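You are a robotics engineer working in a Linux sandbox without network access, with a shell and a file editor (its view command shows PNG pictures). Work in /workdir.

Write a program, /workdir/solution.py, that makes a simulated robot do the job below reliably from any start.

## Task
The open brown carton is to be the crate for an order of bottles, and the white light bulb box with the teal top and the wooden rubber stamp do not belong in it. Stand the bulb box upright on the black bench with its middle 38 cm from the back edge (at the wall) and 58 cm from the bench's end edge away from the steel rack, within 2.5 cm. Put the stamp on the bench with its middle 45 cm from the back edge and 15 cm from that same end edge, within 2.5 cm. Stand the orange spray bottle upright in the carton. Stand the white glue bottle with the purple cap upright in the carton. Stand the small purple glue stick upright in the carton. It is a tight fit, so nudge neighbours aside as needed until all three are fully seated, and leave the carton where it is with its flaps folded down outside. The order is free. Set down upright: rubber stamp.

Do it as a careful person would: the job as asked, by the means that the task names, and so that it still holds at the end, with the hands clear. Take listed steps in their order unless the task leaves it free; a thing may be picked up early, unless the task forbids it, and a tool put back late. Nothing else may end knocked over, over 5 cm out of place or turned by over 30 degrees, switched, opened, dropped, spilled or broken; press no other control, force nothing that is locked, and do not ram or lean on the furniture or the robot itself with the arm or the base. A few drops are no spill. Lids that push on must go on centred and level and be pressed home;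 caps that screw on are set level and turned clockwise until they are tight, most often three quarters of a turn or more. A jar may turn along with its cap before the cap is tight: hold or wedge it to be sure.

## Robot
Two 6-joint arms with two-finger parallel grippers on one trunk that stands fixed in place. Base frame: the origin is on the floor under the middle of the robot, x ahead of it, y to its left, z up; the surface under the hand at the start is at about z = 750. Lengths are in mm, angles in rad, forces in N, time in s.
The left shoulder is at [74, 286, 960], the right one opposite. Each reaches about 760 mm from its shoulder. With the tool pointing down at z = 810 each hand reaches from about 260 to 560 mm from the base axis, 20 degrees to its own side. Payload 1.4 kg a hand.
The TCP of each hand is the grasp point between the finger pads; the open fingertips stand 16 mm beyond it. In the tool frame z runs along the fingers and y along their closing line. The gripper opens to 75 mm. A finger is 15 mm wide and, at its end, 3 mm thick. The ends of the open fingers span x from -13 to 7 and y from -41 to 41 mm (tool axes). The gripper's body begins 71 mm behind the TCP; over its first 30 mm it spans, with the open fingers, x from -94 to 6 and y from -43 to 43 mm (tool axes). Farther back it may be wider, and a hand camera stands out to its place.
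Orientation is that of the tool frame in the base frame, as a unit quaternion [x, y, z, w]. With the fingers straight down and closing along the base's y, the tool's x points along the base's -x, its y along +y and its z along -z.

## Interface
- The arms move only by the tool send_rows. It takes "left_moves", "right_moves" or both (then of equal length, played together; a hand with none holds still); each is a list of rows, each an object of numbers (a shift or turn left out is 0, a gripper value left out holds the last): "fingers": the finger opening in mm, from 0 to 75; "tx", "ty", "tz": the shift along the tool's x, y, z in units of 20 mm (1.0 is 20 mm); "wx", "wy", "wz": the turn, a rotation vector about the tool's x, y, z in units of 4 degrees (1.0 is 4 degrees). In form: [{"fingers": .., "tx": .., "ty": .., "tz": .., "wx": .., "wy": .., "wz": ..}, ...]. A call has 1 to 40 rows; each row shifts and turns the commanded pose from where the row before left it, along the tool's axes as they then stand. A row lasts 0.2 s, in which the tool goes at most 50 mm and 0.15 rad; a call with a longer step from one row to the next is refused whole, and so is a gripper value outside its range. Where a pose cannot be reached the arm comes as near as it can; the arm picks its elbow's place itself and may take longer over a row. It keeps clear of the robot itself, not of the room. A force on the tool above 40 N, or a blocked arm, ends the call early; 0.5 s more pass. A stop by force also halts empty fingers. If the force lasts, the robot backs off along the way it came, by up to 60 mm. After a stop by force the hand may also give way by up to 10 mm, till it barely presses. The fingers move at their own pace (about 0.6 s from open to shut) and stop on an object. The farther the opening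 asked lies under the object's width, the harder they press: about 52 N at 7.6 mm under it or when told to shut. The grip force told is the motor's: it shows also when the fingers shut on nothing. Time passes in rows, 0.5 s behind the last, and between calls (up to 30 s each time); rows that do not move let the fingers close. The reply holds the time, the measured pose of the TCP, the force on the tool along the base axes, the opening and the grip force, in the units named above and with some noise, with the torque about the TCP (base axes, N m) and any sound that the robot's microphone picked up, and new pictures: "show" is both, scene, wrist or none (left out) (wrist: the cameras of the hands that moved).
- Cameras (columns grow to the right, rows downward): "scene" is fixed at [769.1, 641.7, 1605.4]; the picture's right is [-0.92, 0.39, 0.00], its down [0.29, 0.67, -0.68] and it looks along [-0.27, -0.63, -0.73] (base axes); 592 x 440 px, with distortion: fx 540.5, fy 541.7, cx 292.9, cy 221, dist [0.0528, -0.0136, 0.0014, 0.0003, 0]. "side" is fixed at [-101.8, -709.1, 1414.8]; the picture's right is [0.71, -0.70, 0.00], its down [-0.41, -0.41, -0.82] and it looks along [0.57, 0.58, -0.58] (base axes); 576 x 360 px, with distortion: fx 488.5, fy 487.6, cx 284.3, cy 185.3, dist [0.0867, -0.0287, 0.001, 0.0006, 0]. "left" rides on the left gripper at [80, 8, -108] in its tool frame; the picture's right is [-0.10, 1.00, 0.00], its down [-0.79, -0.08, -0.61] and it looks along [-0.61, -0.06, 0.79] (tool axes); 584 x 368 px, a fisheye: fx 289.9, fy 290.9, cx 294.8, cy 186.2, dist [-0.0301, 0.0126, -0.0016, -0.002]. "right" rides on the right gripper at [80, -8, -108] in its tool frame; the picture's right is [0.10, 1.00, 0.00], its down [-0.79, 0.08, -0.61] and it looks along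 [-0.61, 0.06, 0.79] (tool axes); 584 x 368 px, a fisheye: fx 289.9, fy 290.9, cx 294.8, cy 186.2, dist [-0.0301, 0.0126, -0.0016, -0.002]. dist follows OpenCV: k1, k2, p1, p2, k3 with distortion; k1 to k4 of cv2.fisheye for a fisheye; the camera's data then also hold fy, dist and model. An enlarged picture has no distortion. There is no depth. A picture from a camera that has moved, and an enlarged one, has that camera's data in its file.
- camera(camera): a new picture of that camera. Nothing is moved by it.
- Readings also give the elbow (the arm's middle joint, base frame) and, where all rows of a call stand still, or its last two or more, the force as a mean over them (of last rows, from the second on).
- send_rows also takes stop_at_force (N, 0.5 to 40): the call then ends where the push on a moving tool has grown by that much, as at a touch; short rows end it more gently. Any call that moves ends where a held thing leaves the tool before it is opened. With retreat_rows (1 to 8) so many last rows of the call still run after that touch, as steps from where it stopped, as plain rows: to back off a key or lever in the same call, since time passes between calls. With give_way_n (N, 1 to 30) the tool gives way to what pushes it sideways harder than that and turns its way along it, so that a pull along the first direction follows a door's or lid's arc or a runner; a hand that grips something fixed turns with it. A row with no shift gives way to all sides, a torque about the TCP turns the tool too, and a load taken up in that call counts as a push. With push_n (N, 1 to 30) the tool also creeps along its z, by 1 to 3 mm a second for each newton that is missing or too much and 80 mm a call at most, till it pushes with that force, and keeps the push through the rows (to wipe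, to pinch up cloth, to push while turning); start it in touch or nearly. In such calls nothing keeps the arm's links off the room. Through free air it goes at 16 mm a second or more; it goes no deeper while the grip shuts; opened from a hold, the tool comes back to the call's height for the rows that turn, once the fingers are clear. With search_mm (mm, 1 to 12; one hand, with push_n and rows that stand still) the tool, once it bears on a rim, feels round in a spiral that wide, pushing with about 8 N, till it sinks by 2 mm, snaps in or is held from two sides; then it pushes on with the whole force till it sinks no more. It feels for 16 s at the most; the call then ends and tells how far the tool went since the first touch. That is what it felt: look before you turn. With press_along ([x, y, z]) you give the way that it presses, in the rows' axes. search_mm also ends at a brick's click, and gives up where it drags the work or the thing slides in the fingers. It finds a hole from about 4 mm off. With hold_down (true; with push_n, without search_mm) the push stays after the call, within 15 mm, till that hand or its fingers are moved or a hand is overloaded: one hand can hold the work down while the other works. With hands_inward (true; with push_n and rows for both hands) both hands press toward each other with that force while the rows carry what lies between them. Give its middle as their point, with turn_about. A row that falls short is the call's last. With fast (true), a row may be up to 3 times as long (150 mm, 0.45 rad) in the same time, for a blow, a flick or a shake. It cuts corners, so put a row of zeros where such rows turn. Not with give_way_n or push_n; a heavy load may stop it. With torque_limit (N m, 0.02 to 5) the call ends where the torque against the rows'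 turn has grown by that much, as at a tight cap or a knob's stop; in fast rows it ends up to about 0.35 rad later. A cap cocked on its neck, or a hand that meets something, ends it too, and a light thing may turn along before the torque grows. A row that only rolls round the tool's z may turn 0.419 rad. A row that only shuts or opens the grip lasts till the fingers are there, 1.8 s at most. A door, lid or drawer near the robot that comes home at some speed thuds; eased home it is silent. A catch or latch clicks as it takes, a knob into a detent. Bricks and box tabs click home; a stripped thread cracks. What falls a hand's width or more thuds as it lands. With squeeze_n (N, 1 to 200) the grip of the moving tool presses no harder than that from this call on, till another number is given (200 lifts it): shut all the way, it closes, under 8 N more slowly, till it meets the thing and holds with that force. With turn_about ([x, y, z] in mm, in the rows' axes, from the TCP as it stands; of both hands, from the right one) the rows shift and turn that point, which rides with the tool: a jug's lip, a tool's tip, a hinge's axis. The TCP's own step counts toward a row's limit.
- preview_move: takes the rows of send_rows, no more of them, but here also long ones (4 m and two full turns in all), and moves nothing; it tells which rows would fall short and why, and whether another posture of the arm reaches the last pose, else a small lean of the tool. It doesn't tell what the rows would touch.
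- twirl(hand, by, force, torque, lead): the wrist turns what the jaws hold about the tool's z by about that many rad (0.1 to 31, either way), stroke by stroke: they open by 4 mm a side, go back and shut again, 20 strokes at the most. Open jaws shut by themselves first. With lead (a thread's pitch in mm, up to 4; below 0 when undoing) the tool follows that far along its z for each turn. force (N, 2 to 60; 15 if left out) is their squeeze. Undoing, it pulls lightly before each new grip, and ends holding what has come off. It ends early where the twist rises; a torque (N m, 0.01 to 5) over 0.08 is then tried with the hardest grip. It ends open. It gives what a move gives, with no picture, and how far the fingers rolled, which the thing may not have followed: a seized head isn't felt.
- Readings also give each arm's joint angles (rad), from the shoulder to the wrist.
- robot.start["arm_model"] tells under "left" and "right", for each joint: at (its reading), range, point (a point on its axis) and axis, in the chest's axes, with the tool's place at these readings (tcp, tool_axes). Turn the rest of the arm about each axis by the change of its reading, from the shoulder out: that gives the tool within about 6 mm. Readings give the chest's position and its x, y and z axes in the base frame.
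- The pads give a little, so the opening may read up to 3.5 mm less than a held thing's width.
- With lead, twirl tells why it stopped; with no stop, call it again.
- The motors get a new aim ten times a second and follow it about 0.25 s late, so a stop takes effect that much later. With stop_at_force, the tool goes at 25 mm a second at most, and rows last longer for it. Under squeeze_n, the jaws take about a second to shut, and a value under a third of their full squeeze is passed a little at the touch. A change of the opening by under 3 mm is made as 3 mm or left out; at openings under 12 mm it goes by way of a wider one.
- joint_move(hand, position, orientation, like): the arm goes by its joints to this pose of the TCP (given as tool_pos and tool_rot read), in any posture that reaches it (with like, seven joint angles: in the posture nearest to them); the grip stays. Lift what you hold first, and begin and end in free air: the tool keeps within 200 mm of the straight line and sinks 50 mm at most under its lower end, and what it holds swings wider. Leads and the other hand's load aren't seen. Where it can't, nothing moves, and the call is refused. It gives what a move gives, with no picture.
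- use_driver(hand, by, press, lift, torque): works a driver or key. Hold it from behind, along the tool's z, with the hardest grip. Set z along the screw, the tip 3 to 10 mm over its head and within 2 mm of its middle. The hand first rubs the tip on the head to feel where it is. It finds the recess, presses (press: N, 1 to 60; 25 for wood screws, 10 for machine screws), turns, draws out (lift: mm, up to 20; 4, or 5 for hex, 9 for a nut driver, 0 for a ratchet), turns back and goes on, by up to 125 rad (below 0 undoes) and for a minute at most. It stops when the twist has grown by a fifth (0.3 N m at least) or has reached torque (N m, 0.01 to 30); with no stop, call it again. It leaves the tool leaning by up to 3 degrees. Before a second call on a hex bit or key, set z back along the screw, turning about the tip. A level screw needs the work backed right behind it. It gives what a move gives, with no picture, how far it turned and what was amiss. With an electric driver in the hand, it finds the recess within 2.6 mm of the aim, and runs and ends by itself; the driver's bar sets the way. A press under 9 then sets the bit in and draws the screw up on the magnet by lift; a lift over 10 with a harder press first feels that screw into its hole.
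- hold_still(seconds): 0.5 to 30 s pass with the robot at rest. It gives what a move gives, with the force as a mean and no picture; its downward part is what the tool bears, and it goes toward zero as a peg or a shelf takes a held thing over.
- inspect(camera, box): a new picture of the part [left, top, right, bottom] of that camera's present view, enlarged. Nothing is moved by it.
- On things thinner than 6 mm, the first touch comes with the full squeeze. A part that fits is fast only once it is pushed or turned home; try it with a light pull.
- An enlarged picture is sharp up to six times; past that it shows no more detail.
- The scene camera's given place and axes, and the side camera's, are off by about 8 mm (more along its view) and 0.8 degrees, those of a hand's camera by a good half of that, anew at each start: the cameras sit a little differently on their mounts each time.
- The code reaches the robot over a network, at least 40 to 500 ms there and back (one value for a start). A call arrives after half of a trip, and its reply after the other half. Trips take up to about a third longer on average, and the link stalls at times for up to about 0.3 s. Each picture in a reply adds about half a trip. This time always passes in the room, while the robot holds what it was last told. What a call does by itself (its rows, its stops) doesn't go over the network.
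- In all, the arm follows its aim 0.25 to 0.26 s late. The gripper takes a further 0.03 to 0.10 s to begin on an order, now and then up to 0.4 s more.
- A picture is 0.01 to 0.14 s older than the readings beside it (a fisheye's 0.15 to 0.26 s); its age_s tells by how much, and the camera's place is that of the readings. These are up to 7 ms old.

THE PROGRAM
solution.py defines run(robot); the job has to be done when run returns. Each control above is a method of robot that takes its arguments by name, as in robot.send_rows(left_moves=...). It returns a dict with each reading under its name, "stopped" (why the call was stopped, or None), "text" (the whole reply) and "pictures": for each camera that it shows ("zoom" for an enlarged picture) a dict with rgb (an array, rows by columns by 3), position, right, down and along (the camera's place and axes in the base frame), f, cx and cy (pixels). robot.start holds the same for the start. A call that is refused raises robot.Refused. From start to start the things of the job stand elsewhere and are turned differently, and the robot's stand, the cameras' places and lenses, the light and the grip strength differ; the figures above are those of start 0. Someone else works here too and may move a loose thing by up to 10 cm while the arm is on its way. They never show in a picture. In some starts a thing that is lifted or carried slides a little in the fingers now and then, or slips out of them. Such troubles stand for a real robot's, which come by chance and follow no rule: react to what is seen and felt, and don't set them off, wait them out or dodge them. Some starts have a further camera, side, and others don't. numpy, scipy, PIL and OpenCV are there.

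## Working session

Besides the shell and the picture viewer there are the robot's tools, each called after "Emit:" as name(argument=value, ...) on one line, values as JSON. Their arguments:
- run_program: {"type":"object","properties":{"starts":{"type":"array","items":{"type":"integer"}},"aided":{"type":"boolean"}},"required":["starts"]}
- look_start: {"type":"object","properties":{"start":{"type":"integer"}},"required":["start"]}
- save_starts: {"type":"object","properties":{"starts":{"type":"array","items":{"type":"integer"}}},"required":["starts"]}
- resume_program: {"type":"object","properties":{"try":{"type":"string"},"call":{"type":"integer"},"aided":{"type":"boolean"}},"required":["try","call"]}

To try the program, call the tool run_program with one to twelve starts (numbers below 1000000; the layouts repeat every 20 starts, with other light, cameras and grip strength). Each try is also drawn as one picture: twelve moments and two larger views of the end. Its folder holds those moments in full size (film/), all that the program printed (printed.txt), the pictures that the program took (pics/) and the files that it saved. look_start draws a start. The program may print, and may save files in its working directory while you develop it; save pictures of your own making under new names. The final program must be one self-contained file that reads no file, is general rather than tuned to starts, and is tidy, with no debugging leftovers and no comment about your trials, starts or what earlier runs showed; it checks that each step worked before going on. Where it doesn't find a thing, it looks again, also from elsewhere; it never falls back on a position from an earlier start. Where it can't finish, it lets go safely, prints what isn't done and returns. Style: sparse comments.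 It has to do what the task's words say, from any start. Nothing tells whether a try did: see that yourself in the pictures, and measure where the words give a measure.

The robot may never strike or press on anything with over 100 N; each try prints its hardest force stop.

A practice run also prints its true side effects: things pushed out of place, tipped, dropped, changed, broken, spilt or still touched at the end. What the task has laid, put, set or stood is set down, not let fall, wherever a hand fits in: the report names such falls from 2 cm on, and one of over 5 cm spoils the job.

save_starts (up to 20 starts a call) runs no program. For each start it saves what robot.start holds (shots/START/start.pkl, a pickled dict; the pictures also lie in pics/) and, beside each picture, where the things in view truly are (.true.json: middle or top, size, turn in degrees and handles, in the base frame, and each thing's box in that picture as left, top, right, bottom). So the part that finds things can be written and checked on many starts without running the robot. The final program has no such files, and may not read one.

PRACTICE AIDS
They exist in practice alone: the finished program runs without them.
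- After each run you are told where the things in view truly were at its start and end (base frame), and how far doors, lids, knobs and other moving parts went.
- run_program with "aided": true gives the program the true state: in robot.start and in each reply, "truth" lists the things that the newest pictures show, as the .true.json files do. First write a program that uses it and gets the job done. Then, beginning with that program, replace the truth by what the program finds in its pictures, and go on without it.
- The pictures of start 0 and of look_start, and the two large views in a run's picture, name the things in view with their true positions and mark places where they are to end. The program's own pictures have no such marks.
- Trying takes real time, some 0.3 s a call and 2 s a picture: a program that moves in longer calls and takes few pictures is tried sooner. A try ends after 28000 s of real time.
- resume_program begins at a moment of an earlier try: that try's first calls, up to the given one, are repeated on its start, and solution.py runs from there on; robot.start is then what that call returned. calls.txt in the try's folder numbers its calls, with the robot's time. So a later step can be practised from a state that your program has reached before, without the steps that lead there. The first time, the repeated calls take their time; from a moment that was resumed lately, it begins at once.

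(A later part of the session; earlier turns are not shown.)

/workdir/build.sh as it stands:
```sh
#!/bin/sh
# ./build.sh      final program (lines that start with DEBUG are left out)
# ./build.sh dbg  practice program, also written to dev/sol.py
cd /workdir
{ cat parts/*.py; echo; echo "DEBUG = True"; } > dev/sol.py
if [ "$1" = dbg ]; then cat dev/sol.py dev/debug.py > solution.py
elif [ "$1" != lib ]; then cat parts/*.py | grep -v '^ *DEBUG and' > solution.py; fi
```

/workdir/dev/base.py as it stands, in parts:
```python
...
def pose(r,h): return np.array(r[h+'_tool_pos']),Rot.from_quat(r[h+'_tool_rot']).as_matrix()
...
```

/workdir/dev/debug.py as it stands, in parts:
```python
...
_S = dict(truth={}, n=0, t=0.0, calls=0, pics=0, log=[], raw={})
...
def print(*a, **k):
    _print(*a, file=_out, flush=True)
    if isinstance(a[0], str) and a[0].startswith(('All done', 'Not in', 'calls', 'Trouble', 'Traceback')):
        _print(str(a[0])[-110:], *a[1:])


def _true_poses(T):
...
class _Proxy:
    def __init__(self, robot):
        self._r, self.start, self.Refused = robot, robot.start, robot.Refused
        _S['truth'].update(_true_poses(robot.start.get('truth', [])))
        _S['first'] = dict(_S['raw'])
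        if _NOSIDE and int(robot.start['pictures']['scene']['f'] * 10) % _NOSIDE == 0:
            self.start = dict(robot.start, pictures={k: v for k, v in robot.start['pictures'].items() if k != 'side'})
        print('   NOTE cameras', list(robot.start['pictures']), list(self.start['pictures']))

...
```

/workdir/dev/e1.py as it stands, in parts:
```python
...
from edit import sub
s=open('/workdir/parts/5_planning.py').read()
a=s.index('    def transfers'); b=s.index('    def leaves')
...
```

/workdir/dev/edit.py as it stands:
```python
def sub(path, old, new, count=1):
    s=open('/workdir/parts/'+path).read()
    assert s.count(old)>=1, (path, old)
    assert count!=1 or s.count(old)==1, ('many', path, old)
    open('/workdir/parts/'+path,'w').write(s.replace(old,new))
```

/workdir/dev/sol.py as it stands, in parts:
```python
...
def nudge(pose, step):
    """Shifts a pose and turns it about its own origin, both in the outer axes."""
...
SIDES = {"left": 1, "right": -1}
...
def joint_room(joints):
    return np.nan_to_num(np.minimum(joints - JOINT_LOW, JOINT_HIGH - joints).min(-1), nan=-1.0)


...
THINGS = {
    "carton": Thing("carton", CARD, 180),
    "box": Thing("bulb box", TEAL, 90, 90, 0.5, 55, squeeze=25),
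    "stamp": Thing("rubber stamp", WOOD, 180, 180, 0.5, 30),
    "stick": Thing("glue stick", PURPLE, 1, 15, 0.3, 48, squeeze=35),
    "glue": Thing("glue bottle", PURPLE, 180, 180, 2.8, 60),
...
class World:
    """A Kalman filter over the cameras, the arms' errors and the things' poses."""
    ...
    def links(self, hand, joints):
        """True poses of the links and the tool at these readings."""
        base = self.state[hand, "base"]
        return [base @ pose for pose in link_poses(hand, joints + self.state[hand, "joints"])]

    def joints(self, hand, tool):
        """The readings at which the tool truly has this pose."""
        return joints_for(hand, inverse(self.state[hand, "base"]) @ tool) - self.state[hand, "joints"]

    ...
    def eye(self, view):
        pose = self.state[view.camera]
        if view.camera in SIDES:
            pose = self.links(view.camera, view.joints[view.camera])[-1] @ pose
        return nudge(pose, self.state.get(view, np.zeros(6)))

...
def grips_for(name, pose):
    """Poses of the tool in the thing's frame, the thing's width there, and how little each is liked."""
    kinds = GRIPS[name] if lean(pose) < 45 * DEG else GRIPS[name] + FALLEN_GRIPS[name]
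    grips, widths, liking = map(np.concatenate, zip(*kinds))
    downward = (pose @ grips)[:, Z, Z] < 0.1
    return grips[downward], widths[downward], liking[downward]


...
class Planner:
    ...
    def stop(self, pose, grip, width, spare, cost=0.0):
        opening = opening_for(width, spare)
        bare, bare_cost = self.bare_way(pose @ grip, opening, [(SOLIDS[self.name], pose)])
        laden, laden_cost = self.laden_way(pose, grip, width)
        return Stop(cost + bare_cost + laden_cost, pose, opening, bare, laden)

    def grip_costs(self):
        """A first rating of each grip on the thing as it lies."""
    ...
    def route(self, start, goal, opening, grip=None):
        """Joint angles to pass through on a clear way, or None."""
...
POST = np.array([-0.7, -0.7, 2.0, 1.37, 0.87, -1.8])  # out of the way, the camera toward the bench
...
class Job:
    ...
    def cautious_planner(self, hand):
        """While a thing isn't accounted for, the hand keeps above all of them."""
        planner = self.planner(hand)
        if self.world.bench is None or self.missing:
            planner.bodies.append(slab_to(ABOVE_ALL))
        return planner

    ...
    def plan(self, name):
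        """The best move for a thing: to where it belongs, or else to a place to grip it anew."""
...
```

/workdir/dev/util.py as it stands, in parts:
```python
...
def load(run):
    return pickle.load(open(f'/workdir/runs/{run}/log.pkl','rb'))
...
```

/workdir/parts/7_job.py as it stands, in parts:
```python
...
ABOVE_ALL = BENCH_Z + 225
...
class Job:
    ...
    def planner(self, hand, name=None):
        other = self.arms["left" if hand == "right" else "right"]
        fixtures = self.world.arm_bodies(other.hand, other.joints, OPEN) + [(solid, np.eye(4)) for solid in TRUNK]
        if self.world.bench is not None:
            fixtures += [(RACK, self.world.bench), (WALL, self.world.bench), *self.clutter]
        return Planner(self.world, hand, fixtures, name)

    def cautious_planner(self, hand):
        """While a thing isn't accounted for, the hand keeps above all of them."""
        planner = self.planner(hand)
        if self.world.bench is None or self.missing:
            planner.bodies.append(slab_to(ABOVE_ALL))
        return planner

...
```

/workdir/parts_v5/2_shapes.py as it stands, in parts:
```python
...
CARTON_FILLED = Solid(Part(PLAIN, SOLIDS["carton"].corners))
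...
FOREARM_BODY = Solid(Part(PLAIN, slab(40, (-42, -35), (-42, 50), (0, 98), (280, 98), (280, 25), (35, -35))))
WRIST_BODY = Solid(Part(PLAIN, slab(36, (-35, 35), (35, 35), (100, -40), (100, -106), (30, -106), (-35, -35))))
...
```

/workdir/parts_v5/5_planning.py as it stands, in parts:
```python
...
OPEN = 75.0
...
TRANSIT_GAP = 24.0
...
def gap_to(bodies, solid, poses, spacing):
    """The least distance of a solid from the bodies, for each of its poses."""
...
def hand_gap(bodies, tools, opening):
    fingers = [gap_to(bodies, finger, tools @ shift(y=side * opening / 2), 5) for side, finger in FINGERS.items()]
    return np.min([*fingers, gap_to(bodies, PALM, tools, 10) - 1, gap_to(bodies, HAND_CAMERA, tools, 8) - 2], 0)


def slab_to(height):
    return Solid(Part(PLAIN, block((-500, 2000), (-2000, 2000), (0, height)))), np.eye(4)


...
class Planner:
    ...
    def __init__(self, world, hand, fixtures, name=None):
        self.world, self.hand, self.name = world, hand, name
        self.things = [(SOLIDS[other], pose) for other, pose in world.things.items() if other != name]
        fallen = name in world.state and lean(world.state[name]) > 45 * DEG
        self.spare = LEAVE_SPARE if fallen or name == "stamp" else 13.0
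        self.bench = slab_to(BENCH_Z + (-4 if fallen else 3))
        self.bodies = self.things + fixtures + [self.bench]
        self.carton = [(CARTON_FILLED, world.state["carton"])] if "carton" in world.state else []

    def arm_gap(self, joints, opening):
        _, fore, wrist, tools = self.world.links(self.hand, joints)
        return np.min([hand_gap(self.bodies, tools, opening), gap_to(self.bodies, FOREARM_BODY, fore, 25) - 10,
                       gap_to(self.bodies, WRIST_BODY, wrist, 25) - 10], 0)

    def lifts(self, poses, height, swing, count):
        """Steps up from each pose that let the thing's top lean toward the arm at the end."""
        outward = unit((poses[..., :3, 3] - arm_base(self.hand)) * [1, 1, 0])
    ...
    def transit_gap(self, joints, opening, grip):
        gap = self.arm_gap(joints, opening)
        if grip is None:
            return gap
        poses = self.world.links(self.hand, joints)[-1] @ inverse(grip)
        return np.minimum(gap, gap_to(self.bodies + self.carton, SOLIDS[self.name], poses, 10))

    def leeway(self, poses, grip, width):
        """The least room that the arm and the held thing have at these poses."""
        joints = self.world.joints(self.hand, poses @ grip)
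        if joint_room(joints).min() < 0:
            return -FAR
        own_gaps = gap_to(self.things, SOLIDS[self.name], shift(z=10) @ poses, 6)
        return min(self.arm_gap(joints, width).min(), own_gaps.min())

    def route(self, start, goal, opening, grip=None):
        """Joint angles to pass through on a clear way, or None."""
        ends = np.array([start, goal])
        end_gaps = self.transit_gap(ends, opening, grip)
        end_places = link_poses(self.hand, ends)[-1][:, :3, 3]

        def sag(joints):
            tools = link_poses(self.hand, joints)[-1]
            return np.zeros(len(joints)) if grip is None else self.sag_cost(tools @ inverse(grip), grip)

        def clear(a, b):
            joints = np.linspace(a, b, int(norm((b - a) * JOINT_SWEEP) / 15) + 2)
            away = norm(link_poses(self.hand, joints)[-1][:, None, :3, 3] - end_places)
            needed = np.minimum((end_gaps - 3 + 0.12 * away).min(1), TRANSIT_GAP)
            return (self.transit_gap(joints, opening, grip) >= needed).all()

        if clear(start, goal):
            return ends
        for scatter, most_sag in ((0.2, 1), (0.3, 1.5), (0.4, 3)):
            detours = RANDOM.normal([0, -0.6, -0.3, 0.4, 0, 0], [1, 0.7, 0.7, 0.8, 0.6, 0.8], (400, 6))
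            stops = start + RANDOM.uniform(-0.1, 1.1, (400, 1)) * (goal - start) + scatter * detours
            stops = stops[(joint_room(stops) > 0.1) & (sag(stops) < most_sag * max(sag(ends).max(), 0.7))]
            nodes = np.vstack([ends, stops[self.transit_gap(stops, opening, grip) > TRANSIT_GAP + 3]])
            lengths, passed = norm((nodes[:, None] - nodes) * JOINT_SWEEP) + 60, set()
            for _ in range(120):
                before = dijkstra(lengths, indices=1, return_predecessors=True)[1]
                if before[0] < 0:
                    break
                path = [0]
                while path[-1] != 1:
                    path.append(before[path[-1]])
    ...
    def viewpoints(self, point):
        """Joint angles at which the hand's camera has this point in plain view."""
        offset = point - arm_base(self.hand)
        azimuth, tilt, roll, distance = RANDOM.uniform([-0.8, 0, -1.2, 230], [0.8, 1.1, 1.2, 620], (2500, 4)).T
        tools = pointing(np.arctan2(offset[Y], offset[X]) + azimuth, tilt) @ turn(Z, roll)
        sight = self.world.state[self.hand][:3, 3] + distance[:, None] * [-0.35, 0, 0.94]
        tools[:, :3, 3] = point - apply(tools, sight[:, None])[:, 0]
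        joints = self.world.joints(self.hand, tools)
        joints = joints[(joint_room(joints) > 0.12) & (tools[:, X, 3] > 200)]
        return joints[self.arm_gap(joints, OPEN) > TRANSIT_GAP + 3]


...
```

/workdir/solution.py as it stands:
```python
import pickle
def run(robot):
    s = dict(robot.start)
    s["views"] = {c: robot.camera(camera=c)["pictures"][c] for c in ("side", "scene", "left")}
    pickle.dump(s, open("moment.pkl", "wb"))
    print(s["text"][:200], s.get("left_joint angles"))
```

```bash
cd /workdir/dev && python - <<'E'
from edit import sub
sub('5_planning.py','''        self.carton = [(CARTON_FILLED, world.state["carton"])] if "carton" in world.state else []

    def arm_gap(self, joints, opening):
        _, fore, wrist, tools = self.world.links(self.hand, joints)
        return np.min([hand_gap(self.bodies, tools, opening), gap_to(self.bodies, FOREARM_BODY, fore, 25) - 10,
                       gap_to(self.bodies, WRIST_BODY, wrist, 25) - 10], 0)
''','''        self.carton = [(CARTON_FILLED, world.state["carton"])] if "carton" in world.state else []
        self.unknown = []

    def arm_gap(self, joints, opening, bodies=None):
        _, fore, wrist, tools = self.world.links(self.hand, joints)
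        bodies = self.bodies if bodies is None else bodies
        return np.min([hand_gap(bodies, tools, opening), gap_to(bodies, FOREARM_BODY, fore, 25) - 10,
                       gap_to(bodies, WRIST_BODY, wrist, 25) - 10], 0)
''')
sub('5_planning.py','''    def leeway(self, poses, grip, width):''','''    def transit_gaps(self, joints, opening, grip=None):
        """The room from what is known, and from the space where something unknown may be."""
        return np.stack([self.transit_gap(joints, opening, grip), self.arm_gap(joints, opening, self.unknown)], -1)

    def leeway(self, poses, grip, width):''')
sub('5_planning.py','''        end_gaps = self.transit_gap(ends, opening, grip)
''','''        end_gaps = self.transit_gaps(ends, opening, grip)
''')
sub('5_planning.py','''            needed = np.minimum((end_gaps - 3 + 0.12 * away).min(1), TRANSIT_GAP)
            return (self.transit_gap(joints, opening, grip) >= needed).all()
''','''            needed = np.minimum((end_gaps - 3 + away[..., None] * [0.12, 0.5]).min(1), TRANSIT_GAP)
            return (self.transit_gaps(joints, opening, grip) >= needed).all()
''')
sub('5_planning.py','''stops[self.transit_gap(stops, opening, grip) > TRANSIT_GAP + 3]''','''stops[self.transit_gaps(stops, opening, grip).min(1) > TRANSIT_GAP + 3]''')
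sub('5_planning.py','''        return joints[self.arm_gap(joints, OPEN) > TRANSIT_GAP + 3]''','''        return joints[self.transit_gaps(joints, OPEN).min(1) > TRANSIT_GAP + 3]''')
sub('7_job.py','''            planner.bodies.append(slab_to(ABOVE_ALL))''','''            planner.unknown.append(slab_to(ABOVE_ALL))''')
E
cd ..; grep -n "^FAR\|^class Solid" -A28 parts/2_shapes.py | sed -n 1,75p
```

```text
4:FAR = 40.0
5-
6-
7-class Part:
8-    """A convex solid of one colour."""
9-
10-    def __init__(self, colour, corners):
11-        corners = np.array(corners, float)
12-        hull = ConvexHull(corners)
13-        self.colour = colour
14-        self.corners = corners[hull.vertices]
15-        self.triangles = corners[hull.simplices]
16-        self.planes = np.unique(hull.equations.round(4), axis=0)
17-        self.centre = (corners.min(0) + corners.max(0)) / 2
18-        self.radius = norm(corners - self.centre).max()
19-
20-    def distance(self, points):
21-        planes = self.planes.astype(points.dtype)
22-        return (points @ planes[:, :3].T + planes[:, 3]).max(-1)
23-
24-
25:class Solid:
26-    """A union of convex parts."""
27-
28-    CELL = 2.0
29-
30-    def __init__(self, *parts):
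31-        self.parts = parts
32-        self.corners = np.vstack([part.corners for part in parts])
33-        self.low, self.high = self.corners.min(0), self.corners.max(0)
34-        self.centre = (self.low + self.high) / 2
35-        self.field = None
36-
37-    @lru_cache(maxsize=None)
38-    def skin(self, spacing):
39-        """Points all over the surface."""
40-        found = []
41-        for triangle in np.vstack([part.triangles for part in self.parts]):
42-            count = int(2 * norm(triangle - np.roll(triangle, 1, 0)).max() / spacing) + 1
43-            a, b = combinations(*[np.linspace(0, 1, count + 1)] * 2)
44-            found.append(np.stack([a, b, 1 - a - b], 1)[a + b < 1.001] @ triangle)
45-        points = np.vstack(found)
46-        points = points[np.min([part.distance(points) for part in self.parts], 0) > -0.5]
47-        points = points[np.argsort(-norm(points - self.centre), kind="stable")]
48-        return points[np.unique((points // spacing).astype(int), axis=0, return_index=True)[1]]
49-
50-    def distance(self, points):
51-        """Signed distance from the surface, up to FAR."""
52-        if len(self.parts) == 1 and len(self.parts[0].planes) <= 6:
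53-            return np.minimum(self.parts[0].distance(points), FAR)
```

```bash
cd /workdir && ./build.sh lib; cd dev && export OMP_NUM_THREADS=1 OPENBLAS_NUM_THREADS=1 && cat > t_route.py <<'E'
from util import *
import os
from types import SimpleNamespace
sol.DEBUG=False
def job_for(e):
    job=Job.__new__(Job); job.world=World(e['after'],np.eye(6*len(e['after'])),e['bench'])
    job.arms={h:SimpleNamespace(hand=h,joints=POST) for h in SIDES}; job.clutter=[]; job.hold=None; job.missing=set()
    job.attempts,job.moves=dict.fromkeys(THINGS,0),dict.fromkeys(THINGS,0)
    return job
if __name__=='__main__':
  for r in [r for r in sorted(os.listdir('../runs')) if r[:3] in ('011',)][:8]:
    e=[x for x in load(r) if x['n']==2][0]; job=job_for(e)
    for name in ('box','stick','glue','spray'):
        if name not in job.world.state: continue
        pl=job.plan(name) if name=='box' else None
        for hand in SIDES:
            p=job.planner(hand,name); c=p.grip_costs()
            if c.min()>10: continue
            g,wd,_=grips_for(name,job.world.state[name]); k=c.argmin(); st=p.stop(job.world.state[name],g[k],wd[k],13)
            goal=job.world.joints(hand,nudge(st.pose@g[k],st.bare[-1]))
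            if joint_room(goal)<0: continue
            job.missing={'x'}; t=time.time(); route=job.cautious_planner(hand).route(POST,goal,st.opening); t=time.time()-t
            if route is None: print(r,name,hand,'none',round(t,1)); continue
            J=np.vstack([np.linspace(a,b,30) for a,b in zip(route,route[1:])])
            G=job.cautious_planner(hand).transit_gaps(J,st.opening)
            print(r,name,hand,len(route),round(t,1),G.min(0).round(),G[-1].round())
E
python t_route.py
```

```text
011_start44 box left 2 0.0 [ 27. -74.] [ 28. -74.]
011_start44 box right 3 0.1 [ 30. -70.] [ 30. -70.]
011_start44 stick left 3 0.5 [ 30. -90.] [ 30. -90.]
011_start44 stick right 2 0.0 [  30. -106.] [  30. -106.]
011_start44 glue left 3 0.3 [ 30. -69.] [ 30. -69.]
011_start44 glue right 2 0.0 [ 24. -36.] [ 28. -36.]
011_start44 spray right 3 0.3 [28.  7.] [28.  7.]
011_start49 box left 3 1.7 [  9. -73.] [  9. -73.]
011_start49 box right 2 0.0 [ 30. -72.] [ 30. -72.]
011_start49 stick right 2 0.0 [  30. -115.] [  30. -115.]
011_start49 glue left 3 0.3 [ 25. -98.] [ 30. -98.]
011_start49 glue right 2 0.0 [ 24. -35.] [ 28. -35.]
011_start49 spray left 2 0.0 [30. 28.] [30. 28.]
011_start50 box left 3 0.3 [ 25. -69.] [ 30. -69.]
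011_start50 box right 3 0.2 [ 30. -24.] [ 30. -24.]
011_start50 stick left 3 0.2 [  29. -128.] [  30. -128.]
011_start50 stick right 2 0.0 [  30. -101.] [  30. -101.]
011_start50 glue left 3 0.3 [ 30. -23.] [ 30. -23.]
011_start50 glue right 2 0.0 [ 27. -35.] [ 28. -35.]
011_start50 spray right 2 0.0 [30. 29.] [30. 29.]
011_start51 box left 3 0.1 [ 28. -69.] [ 30. -69.]
011_start51 box right 3 0.2 [ 30. -70.] [ 30. -70.]
011_start51 stick left 3 0.1 [  30. -102.] [  30. -102.]
011_start51 stick right 2 0.0 [  30. -101.] [  30. -101.]
011_start51 glue left 3 0.5 [ 28. -48.] [ 30. -48.]
011_start51 glue right 2 0.0 [ 30. -39.] [ 30. -39.]
011_start51 spray left 2 0.0 [30. 28.] [30. 28.]
011_start52 box left 3 0.1 [ 30. -72.] [ 30. -72.]
011_start52 box right 3 0.1 [ 30. -25.] [ 30. -25.]
011_start52 stick right 2 0.0 [ 27. -57.] [ 27. -57.]
011_start52 glue right 2 0.0 [ 30. -39.] [ 30. -39.]
011_start52 spray left 2 0.0 [30. 30.] [30. 30.]
011_start52 spray right 2 0.0 [27. 18.] [27. 18.]
011_start54 box left 3 0.1 [ 30. -72.] [ 30. -72.]
011_start54 box right 3 0.2 [ 30. -25.] [ 30. -25.]
011_start54 stick left 3 0.1 [  30. -104.] [  30. -104.]
011_start54 stick right 2 0.0 [  30. -106.] [  30. -106.]
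011_start54 glue left 3 0.3 [ 27. -43.] [ 28. -43.]
011_start54 glue right 3 0.2 [ 24. -36.] [ 28. -36.]
011_start54 spray left 2 0.0 [30. 30.] [30. 30.]
011_start54 spray right 3 1.7 [  26. -168.] [  30. -168.]
011_start55 box left 3 0.5 [ 30. -70.] [ 30. -70.]
011_start55 box right 3 0.2 [ 30. -25.] [ 30. -25.]
011_start55 stick left 3 0.6 [ 26. -99.] [ 30. -99.]
011_start55 stick right 2 0.0 [  30. -101.] [  30. -101.]
011_start55 glue left 3 0.7 [ 30. -69.] [ 30. -69.]
011_start55 glue right 2 0.0 [ 26. -36.] [ 28. -36.]
011_start55 spray left 2 0.0 [30. 30.] [30. 30.]
011_start56 box left 3 0.1 [ 30. -40.] [ 30. -40.]
011_start56 box right 3 0.1 [ 30. -25.] [ 30. -25.]
011_start56 stick right 2 0.0 [  30. -101.] [  30. -101.]
011_start56 glue left 3 0.4 [ 28. -37.] [ 30. -37.]
011_start56 glue right 2 0.0 [ 30. -39.] [ 30. -39.]
011_start56 spray left 2 0.0 [30. 30.] [30. 30.]
```

```bash
cd /workdir && ./build.sh dbg
```

```text
(no output)
```

Emit:
resume_program(try="017_start934573", call=311, aided=true)

```text
start 934573: the program ran to its end; ended at 598 s after 0 calls; force stops 0; side effects: glue was dropped, not set down; picture: runs/023_start934573/film.png
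truly, at the start (base frame, mm): light bulb box middle [452.0, -128.0, 808.0], turned -90.0 degrees; black bench top top [760.0, -110.0, 750.0], turned -90.0 degrees; rubber stamp middle [501.0, -79.0, 792.0], turned -90.0 degrees; small spray bottle middle [462.0, 205.0, 862.0], turned -78.0 degrees; glue bottle middle [412.0, -248.0, 837.0], turned 5.0 degrees; glue stick middle [607.0, -471.0, 798.0], turned 83.0 degrees; order carton front flap middle [414.0, -166.0, 843.0], turned to 255.0 degrees (shut 0.0, open 125.0); order carton left flap middle [439.0, -59.0, 846.0], turned to 255.0 degrees (shut 0.0, open 125.0); small spray bottle trigger middle [456.0, 235.0, 930.0], turned to -0.0 degrees (shut 0.0, open 20.0); order carton right flap middle [521.0, -141.0, 846.0], turned to 255.0 degrees (shut 0.0, open 125.0); order carton middle [480.0, -100.0, 810.0], turned -45.0 degrees; order carton back flap middle [546.0, -34.0, 843.0], turned to 255.0 degrees (shut 0.0, open 125.0)
truly, at the end (base frame, mm): light bulb box middle [676.0, -278.0, 805.0], turned 90.0 degrees; black bench top top [760.0, -110.0, 750.0], turned -90.0 degrees; rubber stamp middle [603.0, 149.0, 789.0], turned -30.0 degrees; small spray bottle middle [462.0, 205.0, 862.0], turned -78.0 degrees; glue bottle middle [416.0, -129.0, 836.0], turned -85.0 degrees; glue stick middle [522.0, -92.0, 801.0], turned -93.0 degrees; small spray bottle trigger middle [456.0, 235.0, 930.0], turned to -0.0 degrees (shut 0.0, open 20.0); order carton front flap middle [400.0, -171.0, 843.0], turned to 255.0 degrees (shut 0.0, open 125.0); order carton right flap middle [507.0, -145.0, 846.0], turned to 254.9 degrees (shut 0.0, open 125.0); order carton left flap middle [424.0, -64.0, 846.0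], turned to 255.0 degrees (shut 0.0, open 125.0); order carton middle [465.0, -104.0, 810.0], turned -45.0 degrees
truly, parts that move: order carton front flap turns from 0 (shut) to 125 (open) degrees: 255 at the start, 255 to 255 on the way, 255 at the end; order carton left flap turns from 0 (shut) to 125 (open) degrees: 255 at the start, 255 to 255 on the way, 255 at the end; small spray bottle trigger turns from 0 (shut) to 20 (open) degrees: -0 at the start, -0 to -0 on the way, -0 at the end; order carton right flap turns from 0 (shut) to 125 (open) degrees: 255 at the start, 254.9 to 255 on the way, 254.9 at the end; order carton back flap turns from 0 (shut) to 125 (open) degrees: 255 at the start, 255 to 255 on the way, 255 at the end
, in links
    base = self.state[hand, "base"]
           ~~~~~~~~~~^^^^^^^^^^^^^^
KeyError: ('left', 'base')

calls 0 pics 0 t 0 cpu 0
```

Emit:
run_program(starts=[20461], aided=true)

```text
start 20461: the program ran to its end; ended at 687 s after 321 calls; force stops 0; side effects: none; picture: runs/024_start20461/film.png
truly, at the start (base frame, mm): light bulb box middle [402.0, 22.0, 808.0], turned -90.0 degrees; black bench top top [710.0, 40.0, 750.0], turned -90.0 degrees; rubber stamp middle [451.0, 71.0, 792.0], turned -90.0 degrees; small spray bottle middle [320.0, 239.0, 862.0], turned 166.0 degrees; glue bottle middle [376.0, -227.0, 837.0], turned -126.0 degrees; glue stick middle [478.0, -126.0, 798.0], turned -12.0 degrees; small spray bottle trigger middle [350.0, 232.0, 930.0], turned to -0.0 degrees (shut 0.0, open 20.0); order carton left flap middle [389.0, 91.0, 846.0], turned to 255.0 degrees (shut 0.0, open 125.0); order carton front flap middle [364.0, -16.0, 843.0], turned to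 255.0 degrees (shut 0.0, open 125.0); order carton back flap middle [496.0, 116.0, 843.0], turned to 255.0 degrees (shut 0.0, open 125.0); order carton middle [430.0, 50.0, 810.0], turned -45.0 degrees; order carton right flap middle [471.0, 9.0, 846.0], turned to 255.0 degrees (shut 0.0, open 125.0); sponge middle [540.0, -415.0, 766.0]
truly, at the end (base frame, mm): light bulb box middle [620.0, -127.0, 805.0], turned -149.0 degrees; black bench top top [710.0, 40.0, 750.0], turned -90.0 degrees; rubber stamp middle [553.0, 302.0, 789.0], turned -45.0 degrees; small spray bottle middle [408.0, 14.0, 866.0], turned 105.0 degrees; order carton top [430.0, 50.0, 754.0], turned -45.0 degrees; glue bottle middle [464.0, 90.0, 841.0], turned -44.0 degrees; glue stick middle [455.0, 39.0, 802.0], turned -46.0 degrees; order carton left flap middle [389.0, 91.0, 846.0], turned to 255.0 degrees (shut 0.0, open 125.0); small spray bottle trigger middle [416.0, -15.0, 934.0], turned to -0.0 degrees (shut 0.0, open 20.0); order carton back flap middle [496.0, 115.0, 843.0], turned to 255.0 degrees (shut 0.0, open 125.0); order carton front flap middle [364.0, -16.0, 843.0], turned to 255.0 degrees (shut 0.0, open 125.0); sponge middle [540.0, -415.0, 766.0]
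truly, parts that move: small spray bottle trigger turns from 0 (shut) to 20 (open) degrees: -0 at the start, -0 to -0 on the way, -0 at the end; order carton left flap turns from 0 (shut) to 125 (open) degrees: 255 at the start, 255 to 255 on the way, 255 at the end; order carton front flap turns from 0 (shut) to 125 (open) degrees: 255 at the start, 255 to 255 on the way, 255 at the end; order carton back flap turns from 0 (shut) to 125 (open) degrees: 255 at the start, 255 to 255 on the way, 255 at the end; order carton right flap turns from 0 (shut) to 125 (open) degrees: 255 at the start, 255 to 255 on the way, 255 at the end; tape dispenser hub spring slides from 0 (shut) to 3 (open) mm: 1.1 at the start, 1.1 to 1.1 on the way, 1.1 at the end; tape dispenser guard turns from 10 (shut) to 80 (open) degrees: 0 at the start, 0 to 0 on the way, 0 at the end
ouble: stopped in row 7 (left hand): the held thing left the tool; the commanded pose is now the measured one.
All done.
calls 321 pics 197 t 686 cpu 95
```

```bash
cd /workdir && python - <<'E'
s=open('dev/debug.py').read()
s=s.replace("""        _S['truth'].update(_true_poses(robot.start.get('truth', [])))
""","""        if 'scene' not in (robot.start.get('pictures') or {}) or 'right' not in robot.start['pictures']:
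            self.start = dict(robot.hold_still(seconds=0.5), pictures={})
            for c in ('scene', 'right', 'left', 'side'):
                try:
                    self.start['pictures'][c] = robot.camera(camera=c)['pictures'][c]
                except robot.Refused:
                    pass
        _S['truth'].update(_true_poses(robot.start.get('truth', [])))
""").replace("print('   NOTE cameras', list(robot.start['pictures']), list(self.start['pictures']))","print('   NOTE cameras', list(self.start['pictures']))")
open('dev/debug.py','w').write(s)
E
./build.sh dbg; grep -v guess runs/024_start20461/log.txt | grep "calibrate\|PLAN\|Trouble\|NOTE" | cut -c1-200
```

```text
   NOTE cameras ['scene', 'right', 'left', 'side'] ['scene', 'right', 'left', 'side']
   calibrate left 4 1.4 first -0.22 near best 9
   calibrate left 4 3.37 first -1.55 near best 9
   calibrate left 24 5.36 first -3.0 near best 9
   calibrate left 22 7.31 first -4.85 near best 9
   calibrate left 22 9.2 first -6.53 near best 9
   calibrate right 11 1.8 first 1.8 near best 12
   calibrate right 4 2.48 first 2.48 near best 12
   calibrate right 4 3.62 first 3.62 near best 12
   calibrate right 5 5.4 first 5.38 near best 12
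   calibrate right 5 6.91 first 6.89 near best 12
   NOTE drills {'tip': [], 'move': []}
PLAN box right  7.4 0.7 tilt 40 [  0.  12. 103.] [ 625. -111.  750.] 0
PLAN stamp left  2.0 0.6 tilt 20 [ 0.  0. 62.] [555. 319. 750.] 0
PLAN stick left  0.8 1.9 tilt 40 [ 0.  0. 86.] [447.  43. 753.] 0
PLAN glue right  0.3 2.0 tilt 32 [ -1.   1. 144.] [472. 101. 753.] 0
PLAN spray left  0.3 2.0 tilt 40 [  0.   0. 209.] [410.  40. 753.] 0
Trouble: stopped in row 7 (left hand): the held thing left the tool; the commanded pose is now the measured one.
PLAN spray left  0.4 2.0 tilt 45 [  0.   0. 209.] [410.  40. 753.] 0
```

Emit:
resume_program(try="017_start934573", call=311, aided=true)

```text
start 934573: the program ran to its end; ended at 1122 s after 188 calls; force stops 0; side effects: glue was dropped, not set down; picture: runs/025_start934573/film.png
truly, at the start (base frame, mm): light bulb box middle [452.0, -128.0, 808.0], turned -90.0 degrees; black bench top top [760.0, -110.0, 750.0], turned -90.0 degrees; rubber stamp middle [501.0, -79.0, 792.0], turned -90.0 degrees; small spray bottle middle [462.0, 205.0, 862.0], turned -78.0 degrees; glue bottle middle [412.0, -248.0, 837.0], turned 5.0 degrees; glue stick middle [607.0, -471.0, 798.0], turned 83.0 degrees; order carton front flap middle [414.0, -166.0, 843.0], turned to 255.0 degrees (shut 0.0, open 125.0); order carton left flap middle [439.0, -59.0, 846.0], turned to 255.0 degrees (shut 0.0, open 125.0); small spray bottle trigger middle [456.0, 235.0, 930.0], turned to -0.0 degrees (shut 0.0, open 20.0); order carton right flap middle [521.0, -141.0, 846.0], turned to 255.0 degrees (shut 0.0, open 125.0); order carton middle [480.0, -100.0, 810.0], turned -45.0 degrees; order carton back flap middle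 [546.0, -34.0, 843.0], turned to 255.0 degrees (shut 0.0, open 125.0)
truly, at the end (base frame, mm): light bulb box middle [676.0, -278.0, 805.0], turned 90.0 degrees; black bench top top [760.0, -110.0, 750.0], turned -90.0 degrees; rubber stamp middle [603.0, 149.0, 789.0], turned -30.0 degrees; small spray bottle middle [476.0, -76.0, 866.0], turned -89.0 degrees; order carton top [466.0, -105.0, 754.0], turned -45.0 degrees; glue bottle middle [413.0, -134.0, 842.0], turned -70.0 degrees; glue stick middle [527.0, -96.0, 802.0], turned -80.0 degrees; order carton front flap middle [400.0, -171.0, 843.0], turned to 255.0 degrees (shut 0.0, open 125.0); order carton right flap middle [507.0, -146.0, 846.0], turned to 254.9 degrees (shut 0.0, open 125.0); small spray bottle trigger middle [475.0, -45.0, 934.0], turned to -0.0 degrees (shut 0.0, open 20.0); order carton left flap middle [424.0, -64.0, 846.0], turned to 255.0 degrees (shut 0.0, open 125.0); order carton middle [466.0, -105.0, 810.0], turned -45.0 degrees
truly, parts that move: order carton front flap turns from 0 (shut) to 125 (open) degrees: 255 at the start, 255 to 255 on the way, 255 at the end; order carton left flap turns from 0 (shut) to 125 (open) degrees: 255 at the start, 255 to 255 on the way, 255 at the end; small spray bottle trigger turns from 0 (shut) to 20 (open) degrees: -0 at the start, -0 to -0 on the way, -0 at the end; order carton right flap turns from 0 (shut) to 125 (open) degrees: 255 at the start, 254.9 to 255 on the way, 254.9 at the end; order carton back flap turns from 0 (shut) to 125 (open) degrees: 255 at the start, 255 to 255 on the way, 255 at the end; tape dispenser guard turns from 10 (shut) to 80 (open) degrees: 0 at the start, 0 to 0 on the way, 0 at the end; tape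 dispenser hub spring slides from 0 (shut) to 3 (open) mm: 1.1 at the start, 1.1 to 1.1 on the way, 1.1 at the end
Not in place: glue bottle.
calls 183 pics 102 t 1122 cpu 78
```

```bash
cd /workdir && grep -v "glide miss" runs/025_start934573/log.txt | cut -c1-210 | awk '!/guess/ || /glue|stick/' | head -150
```

```text
   NOTE cameras ['scene', 'right', 'left', 'side']
   guess glue [850. 179. 750.] 135 0 share 0.2 score 0.04
   guess glue [830. 189. 750.] 0 0 share 0.13 score 0.02
   guess glue [826. 189. 750.] 90 0 share 0.12 score 0.02
   guess glue [829. 189. 750.] 45 0 share 0.11 score 0.01
   guess glue [878. -69. 750.] 68 0 share 0.18 score 0.02
   guess stick [ 376. -192.  750.] 0 0 share 0.19 score 0.06
   guess stick [532. -82. 753.] 0 0 share 0 score 0.0
   guess stick [ 387. -101.  750.] 0 0 share 0.31 score 0.03
   guess stick [854. 135. 750.] 0 0 share 0.12 score 0.01
   calibrate left 20 1.32 first 1.32 near best 12
   calibrate left 1 2.08 first 2.08 near best 12
   calibrate left 4 3.46 first 3.46 near best 12
   calibrate left 4 4.75 first 4.75 near best 12
   calibrate left 4 6.34 first 6.34 near best 12
   calibrate right 17 1.54 first 1.53 near best 11
   calibrate right 12 2.98 first 2.98 near best 11
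   calibrate right 5 4.44 first 4.43 near best 11
   calibrate right 5 5.92 first 5.92 near best 11
   calibrate right 5 6.68 first 6.66 near best 11
   bench 587.0000000000001 408.0 -0.5 scores 35.9 27.5
   look ['scene', 'side', 'left', 'right'] {'carton': 0.83, 'box': 0.93, 'stamp': 0.94, 'spray': 0.89}
   #1 call 35 t=742 carton@[ 465. -104.] 45.0 off [0.2 1.2] | box [-0.1  1.2 -0.1] y-0 l0.2/0 | stamp [-0.5  0.4 -0.5] y-0 l0.0/0 | spray [-0.6  0.5  0.1] y0 l0.2/0
   guess glue [ 480. -112.  753.] 23 0 share 0.07 score -0.0
   guess glue [489. -45. 753.] 68 0 share 0.12 score -0.0
   guess glue [440. -95. 753.] 45 0 share 0.07 score 0.01
   guess glue [490. -48. 753.] 23 0 share 0.1 score -0.0
   guess glue [498. -51. 753.] 158 0 share 0.08 score -0.0
   guess glue [493. -48. 753.] 112 0 share 0.09 score -0.0
   guess glue [845. 182. 750.] 135 0 share 0.06 score 0.0
   guess glue [673. -12. 750.] 158 0 share 0.09 score 0.01
   guess stick [531. -83. 753.] 0 0 share 0.46 score 0.19
   guess stick [ 450. -130.  753.] 0 0 share 0.16 score 0.02
   guess stick [ 376. -188.  750.] 0 0 share 0.07 score 0.0
   guess stick [ 445. -157.  753.] 0 0 share 0.1 score 0.01
   guess stick [ 445. -107.  753.] 0 0 share 0.16 score 0.02
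   guess stick [ 397. -110.  753.] 0 0 share 0.25 score 0.08
   guess stick [ 433. -232.  750.] 0 0 share 0.11 score 0.01
   guess stick [434. -60. 750.] 0 0 share 0.16 score 0.01
   look ['scene', 'side', 'left', 'right'] {'carton': 0.84, 'box': 0.92, 'stamp': 0.94, 'spray': 0.89}
   #2 call 39 t=742 carton@[ 465. -104.] 45.0 off [0.2 1.2] | box [-0.3  1.3 -0. ] y-0 l0.2/0 | stamp [-0.6  0.3 -0.5] y-0 l0.1/0 | spray [-0.6  0.4  0.1] y0 l0.2/0
   guess glue [845. 182. 750.] 135 0 share 0.1 score 0.01
   guess glue [828. 191. 750.] 0 0 share 0.11 score 0.01
   guess glue [615. -86. 750.] 0 0 share 0.1 score 0.01
   guess glue [840. 186. 750.] 90 0 share 0.11 score 0.01
   guess glue [828. 191. 750.] 45 0 share 0.1 score 0.01
   guess glue [607. -89. 750.] 158 0 share 0.08 score 0.01
   guess glue [882. -67. 750.] 68 0 share 0.12 score 0.01
   guess glue [607. -89. 750.] 112 0 share 0.1 score 0.01
   guess stick [ 376. -188.  750.] 0 0 share 0.13 score 0.02
   guess stick [530. -84. 753.] 0 0 share 0.43 score 0.15
   guess stick [434. -60. 750.] 0 0 share 0.32 score 0.05
   guess stick [ 383. -102.  750.] 0 0 share 0.13 score -0.0
   guess stick [855. 135. 750.] 0 0 share 0.16 score 0.02
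   guess stick [734. 166. 750.] 0 0 share 0.12 score 0.01
   look ['scene', 'side', 'right'] {'carton': 0.91, 'box': 0.96, 'stamp': 0.9, 'spray': 0.94}
   #3 call 43 t=763 carton@[ 465. -104.] 45.0 off [0.  1.2] | box [-0.2  1.2 -0. ] y0 l0.2/0 | stamp [-0.6  0.2 -0.5] y0 l0.1/0 | spray [-0.6  0.3  0.1] y0 l0.2/0
   guess glue [ 499. -121.  753.] 68 0 share 0.17 score 0.02
   guess glue [ 504. -124.  753.] 23 0 share 0.18 score 0.01
   guess glue [845. 181. 750.] 135 0 share 0.13 score 0.01
   guess glue [ 501. -128.  753.] 158 0 share 0.13 score 0.0
   guess glue [828. 191. 750.] 0 0 share 0.13 score 0.01
   guess glue [840. 186. 750.] 90 0 share 0.12 score 0.01
   guess glue [ 505. -124.  753.] 112 0 share 0.13 score 0.0
   guess glue [828. 191. 750.] 45 0 share 0.1 score 0.01
   look ['scene', 'side', 'left'] {'carton': 0.86, 'box': 0.96, 'stamp': 0.94, 'spray': 0.84}
   #4 call 49 t=784 carton@[ 465. -104.] 45.0 off [-0.4  0.6] | box [-0.4  1.2  0.1] y0 l0.2/0 | stamp [-0.8  0.4 -0.6] y0 l0.1/0 | spray [-0.7  0.5  0.1] y0 l0.3/0
   guess glue [ 392. -135.  753.] 45 0 share 0.31 score 0.09
   guess glue [ 392. -135.  753.] 0 0 share 0.25 score 0.06
   guess glue [ 392. -135.  753.] 158 0 share 0.26 score 0.06
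   guess glue [ 398. -131.  753.] 90 0 share 0.27 score 0.05
   guess glue [844. 181. 750.] 135 0 share 0.18 score 0.03
   guess glue [828. 191. 750.] 0 0 share 0.13 score 0.02
   guess glue [840. 186. 750.] 90 0 share 0.17 score 0.02
   guess glue [828. 191. 750.] 45 0 share 0.11 score 0.01
   look ['scene', 'side', 'left'] {'carton': 0.88, 'box': 0.93, 'stamp': 0.96, 'spray': 0.87}
   #5 call 55 t=805 carton@[ 465. -104.] 45.0 off [-0.6  0.9] | box [-0.3  1.3  0.1] y0 l0.2/0 | stamp [-0.9  0.3 -0.6] y0 l0.1/0 | spray [-0.7  0.   0.1] y0 l0.3/0
   guess glue [844. 181. 750.] 135 0 share 0.14 score 0.01
   guess glue [827. 191. 750.] 0 0 share 0.11 score 0.01
   guess glue [827. 191. 750.] 68 0 share 0.12 score 0.01
   guess glue [875. -71. 750.] 68 0 share 0.13 score 0.01
   look ['scene', 'side', 'right'] {'carton': 0.88, 'box': 0.94, 'stamp': 0.85, 'spray': 0.83}
   #6 call 60 t=822 carton@[ 465. -104.] 45.0 off [-0.6  0.8] | box [-0.2  1.5  0.1] y0 l0.2/0 | stamp [-0.7  0.2 -0.6] y0 l0.1/0 | spray [-0.7  0.   0.1] y0 l0.3/0
   guess glue [844. 181. 750.] 135 0 share 0.17 score 0.03
   guess glue [827. 191. 750.] 0 0 share 0.15 score 0.02
   guess glue [839. 186. 750.] 90 0 share 0.17 score 0.02
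   guess glue [827. 191. 750.] 45 0 share 0.12 score 0.01
   look ['scene', 'side', 'left'] {'carton': 0.84, 'box': 0.94, 'stamp': 0.96, 'spray': 0.89}
   #7 call 65 t=840 carton@[ 465. -104.] 45.0 off [-0.4  1. ] | box [-0.5  1.2  0.1] y0 l0.2/0 | stamp [-1.   0.1 -0.6] y1 l0.1/0 | spray [-0.8  0.   0.1] y0 l0.3/0
   guess glue [844. 181. 750.] 135 0 share 0.14 score 0.01
   guess glue [827. 191. 750.] 0 0 share 0.11 score 0.01
   guess glue [827. 191. 750.] 68 0 share 0.11 score 0.01
   guess glue [ 373. -133.  750.] 0 0 share 0.27 score 0.09
   guess glue [ 374. -126.  753.] 158 0 share 0.19 score 0.06
   guess glue [875. -71. 750.] 68 0 share 0.14 score 0.01
   look ['scene', 'side', 'right'] {'carton': 0.87, 'box': 0.94, 'stamp': 0.84, 'spray': 0.83}
   #8 call 70 t=857 carton@[ 465. -104.] 45.0 off [-0.6  0.9] | box [-0.4  1.4  0.1] y0 l0.2/0 | stamp [-0.9  0.2 -0.6] y1 l0.1/0 | spray [-0.6  0.1  0.1] y0 l0.3/0
   guess stick [ 374. -192.  750.] 0 0 share 0.13 score 0.03
   guess stick [528. -79. 753.] 0 0 share 0.5 score 0.27
   guess stick [ 371. -100.  750.] 0 0 share 0.2 score 0.03
   guess stick [878. 128. 750.] 0 0 share 0.11 score 0.01
   look ['scene', 'side', 'left'] {'carton': 0.87, 'box': 0.95, 'stamp': 0.94, 'spray': 0.87}
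   #9 call 76 t=875 carton@[ 465. -104.] 45.0 off [-0.7  0.8] | box [-0.4  1.3  0.1] y0 l0.2/0 | stamp [-0.9  0.2 -0.6] y1 l0.2/0 | spray [-0.6  0.1  0.1] y1 l0.3/0
   guess stick [ 374. -193.  750.] 0 0 share 0.2 score 0.05
   guess stick [530. -82. 753.] 0 0 share 0 score 0.0
   guess stick [ 375. -165.  750.] 0 0 share 0.2 score 0.05
   guess stick [ 380. -104.  750.] 0 0 share 0.2 score 0.02
   guess stick [880. 128. 750.] 0 0 share 0.15 score 0.02
   look ['scene', 'side', 'left'] {'carton': 0.84, 'box': 0.93, 'stamp': 0.96, 'spray': 0.89}
   #10 call 82 t=894 carton@[ 465. -104.] 45.0 off [-0.8  0.8] | box [-0.3  1.4  0.1] y-0 l0.2/0 | stamp [-0.9  0.2 -0.6] y1 l0.2/0 | spray [-0.5 -0.1  0. ] y0 l0.3/0
   guess stick [ 383. -182.  750.] 0 0 share 0.13 score 0.01
   guess stick [ 382. -218.  750.] 0 0 share 0.2 score 0.06
   guess stick [529. -82. 753.] 0 0 share 0.51 score 0.21
   guess stick [ 380. -104.  750.] 0 0 share 0.3 score 0.01
   guess stick [878. 128. 750.] 0 0 share 0.11 score 0.01
   guess stick [821. 131. 750.] 0 0 share 0.17 score 0.03
   look ['scene', 'side', 'right'] {'carton': 0.89, 'box': 0.94, 'stamp': 0.93, 'spray': 0.85}
   #11 call 87 t=909 carton@[ 465. -104.] 45.0 off [-0.9  0.6] | box [-0.2  2.   0.1] y-0 l0.2/0 | stamp [-0.8  0.4 -0.6] y1 l0.2/0 | spray [-0.5  0.   0. ] y0 l0.3/0
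   guess stick [ 374. -192.  750.] 0 0 share 0.15 score 0.03
   guess stick [377. -81. 750.] 0 0 share 0.12 score 0.0
   guess stick [870. 131. 750.] 0 0 share 0.11 score 0.01
   look ['scene', 'side', 'left'] {'carton': 0.87, 'box': 0.94, 'stamp': 0.95, 'spray': 0.89}
   #12 call 92 t=926 carton@[ 465. -104.] 45.0 off [-0.8  0.8] | box [-0.3  1.6  0.1] y-0 l0.2/0 | stamp [-0.9  0.1 -0.6] y1 l0.2/0 | spray [-0.6 -0.1  0. ] y1 l0.3/0
   guess stick [ 374. -193.  750.] 0 0 share 0.22 score 0.07
   guess stick [529. -82. 753.] 0 0 share 0 score 0.0
   guess stick [ 380. -104.  750.] 0 0 share 0.19 score 0.01
   guess stick [858. 135. 750.] 0 0 share 0.17 score 0.02
   guess stick [829. 130. 750.] 0 0 share 0.17 score 0.03
   NOTE drills {'tip': [], 'move': []}
PLAN spray left  0.6 2.7 tilt 50 [  0.   0. 209.] [ 461. -106.  753.] 0
   look ['scene', 'side', 'left'] {'carton': 0.77, 'box': 0.89, 'stamp': 0.89, 'spray': 0.89}
   #13 call 98 t=945 carton@[ 465. -104.] 45.0 off [-0.7  0.5] | spray [-0.4  0.2  0. ] y1 l0.3/0
   look ['scene', 'side', 'left'] {'carton': 0.76, 'box': 0.85, 'stamp': 0.89, 'spray': 0.89}
   #14 call 102 t=948 carton@[ 465. -104.] 45.0 off [-0.7  0.2] | spray [-0.5  0.4  0. ] y1 l0.3/0
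   look ['scene', 'side', 'left'] {'carton': 0.73, 'box': 0.75, 'stamp': 0.92, 'spray': 0.84}
   #15 call 106 t=952 carton@[ 465. -104.] 45.0 off [-0.7 -0. ] | spray [-0.4  0.4  0.1] y0 l0.3/0
   shut 23.8
   look ['scene', 'side', 'left'] {'carton': 0.85, 'box': 0.83, 'stamp': 0.88}
   held 0.87
   #16 call 112 t=961 carton@[ 465. -104.] 45.0 off [-0.9  0.6] | spray [ 1.8 -0.8 -0.9] y-0 l0.8/1
   look ['scene', 'side', 'left'] {'carton': 0.84, 'box': 0.91, 'stamp': 0.75}
   held 0.86
   #17 call 117 t=972 carton@[ 465. -104.] 45.0 off [-0.8  0.2] | spray [ 2.3 -0.5 -1.4] y0 l11.9/12
   look ['scene', 'side', 'left'] {'carton': 0.86, 'box': 0.92, 'stamp': 0.76}
   held 0.87
   #18 call 121 t=975 carton@[ 465. -104.] 45.0 off [-0.8  0.1] | spray [ 2.7 -2.4 -0.8] y0 l9.1/9
   look ['scene', 'side', 'left'] {'carton': 0.82, 'box': 0.94, 'stamp': 0.76}
   held 0.86
   #19 call 128 t=984 carton@[ 465. -104.] 45.0 off [-0.8  0. ] | spray [ 1.4 -1.6 -1.7] y1 l3.1/3
   look ['scene', 'side', 'left'] {'carton': 0.85, 'box': 0.92, 'stamp': 0.72}
```

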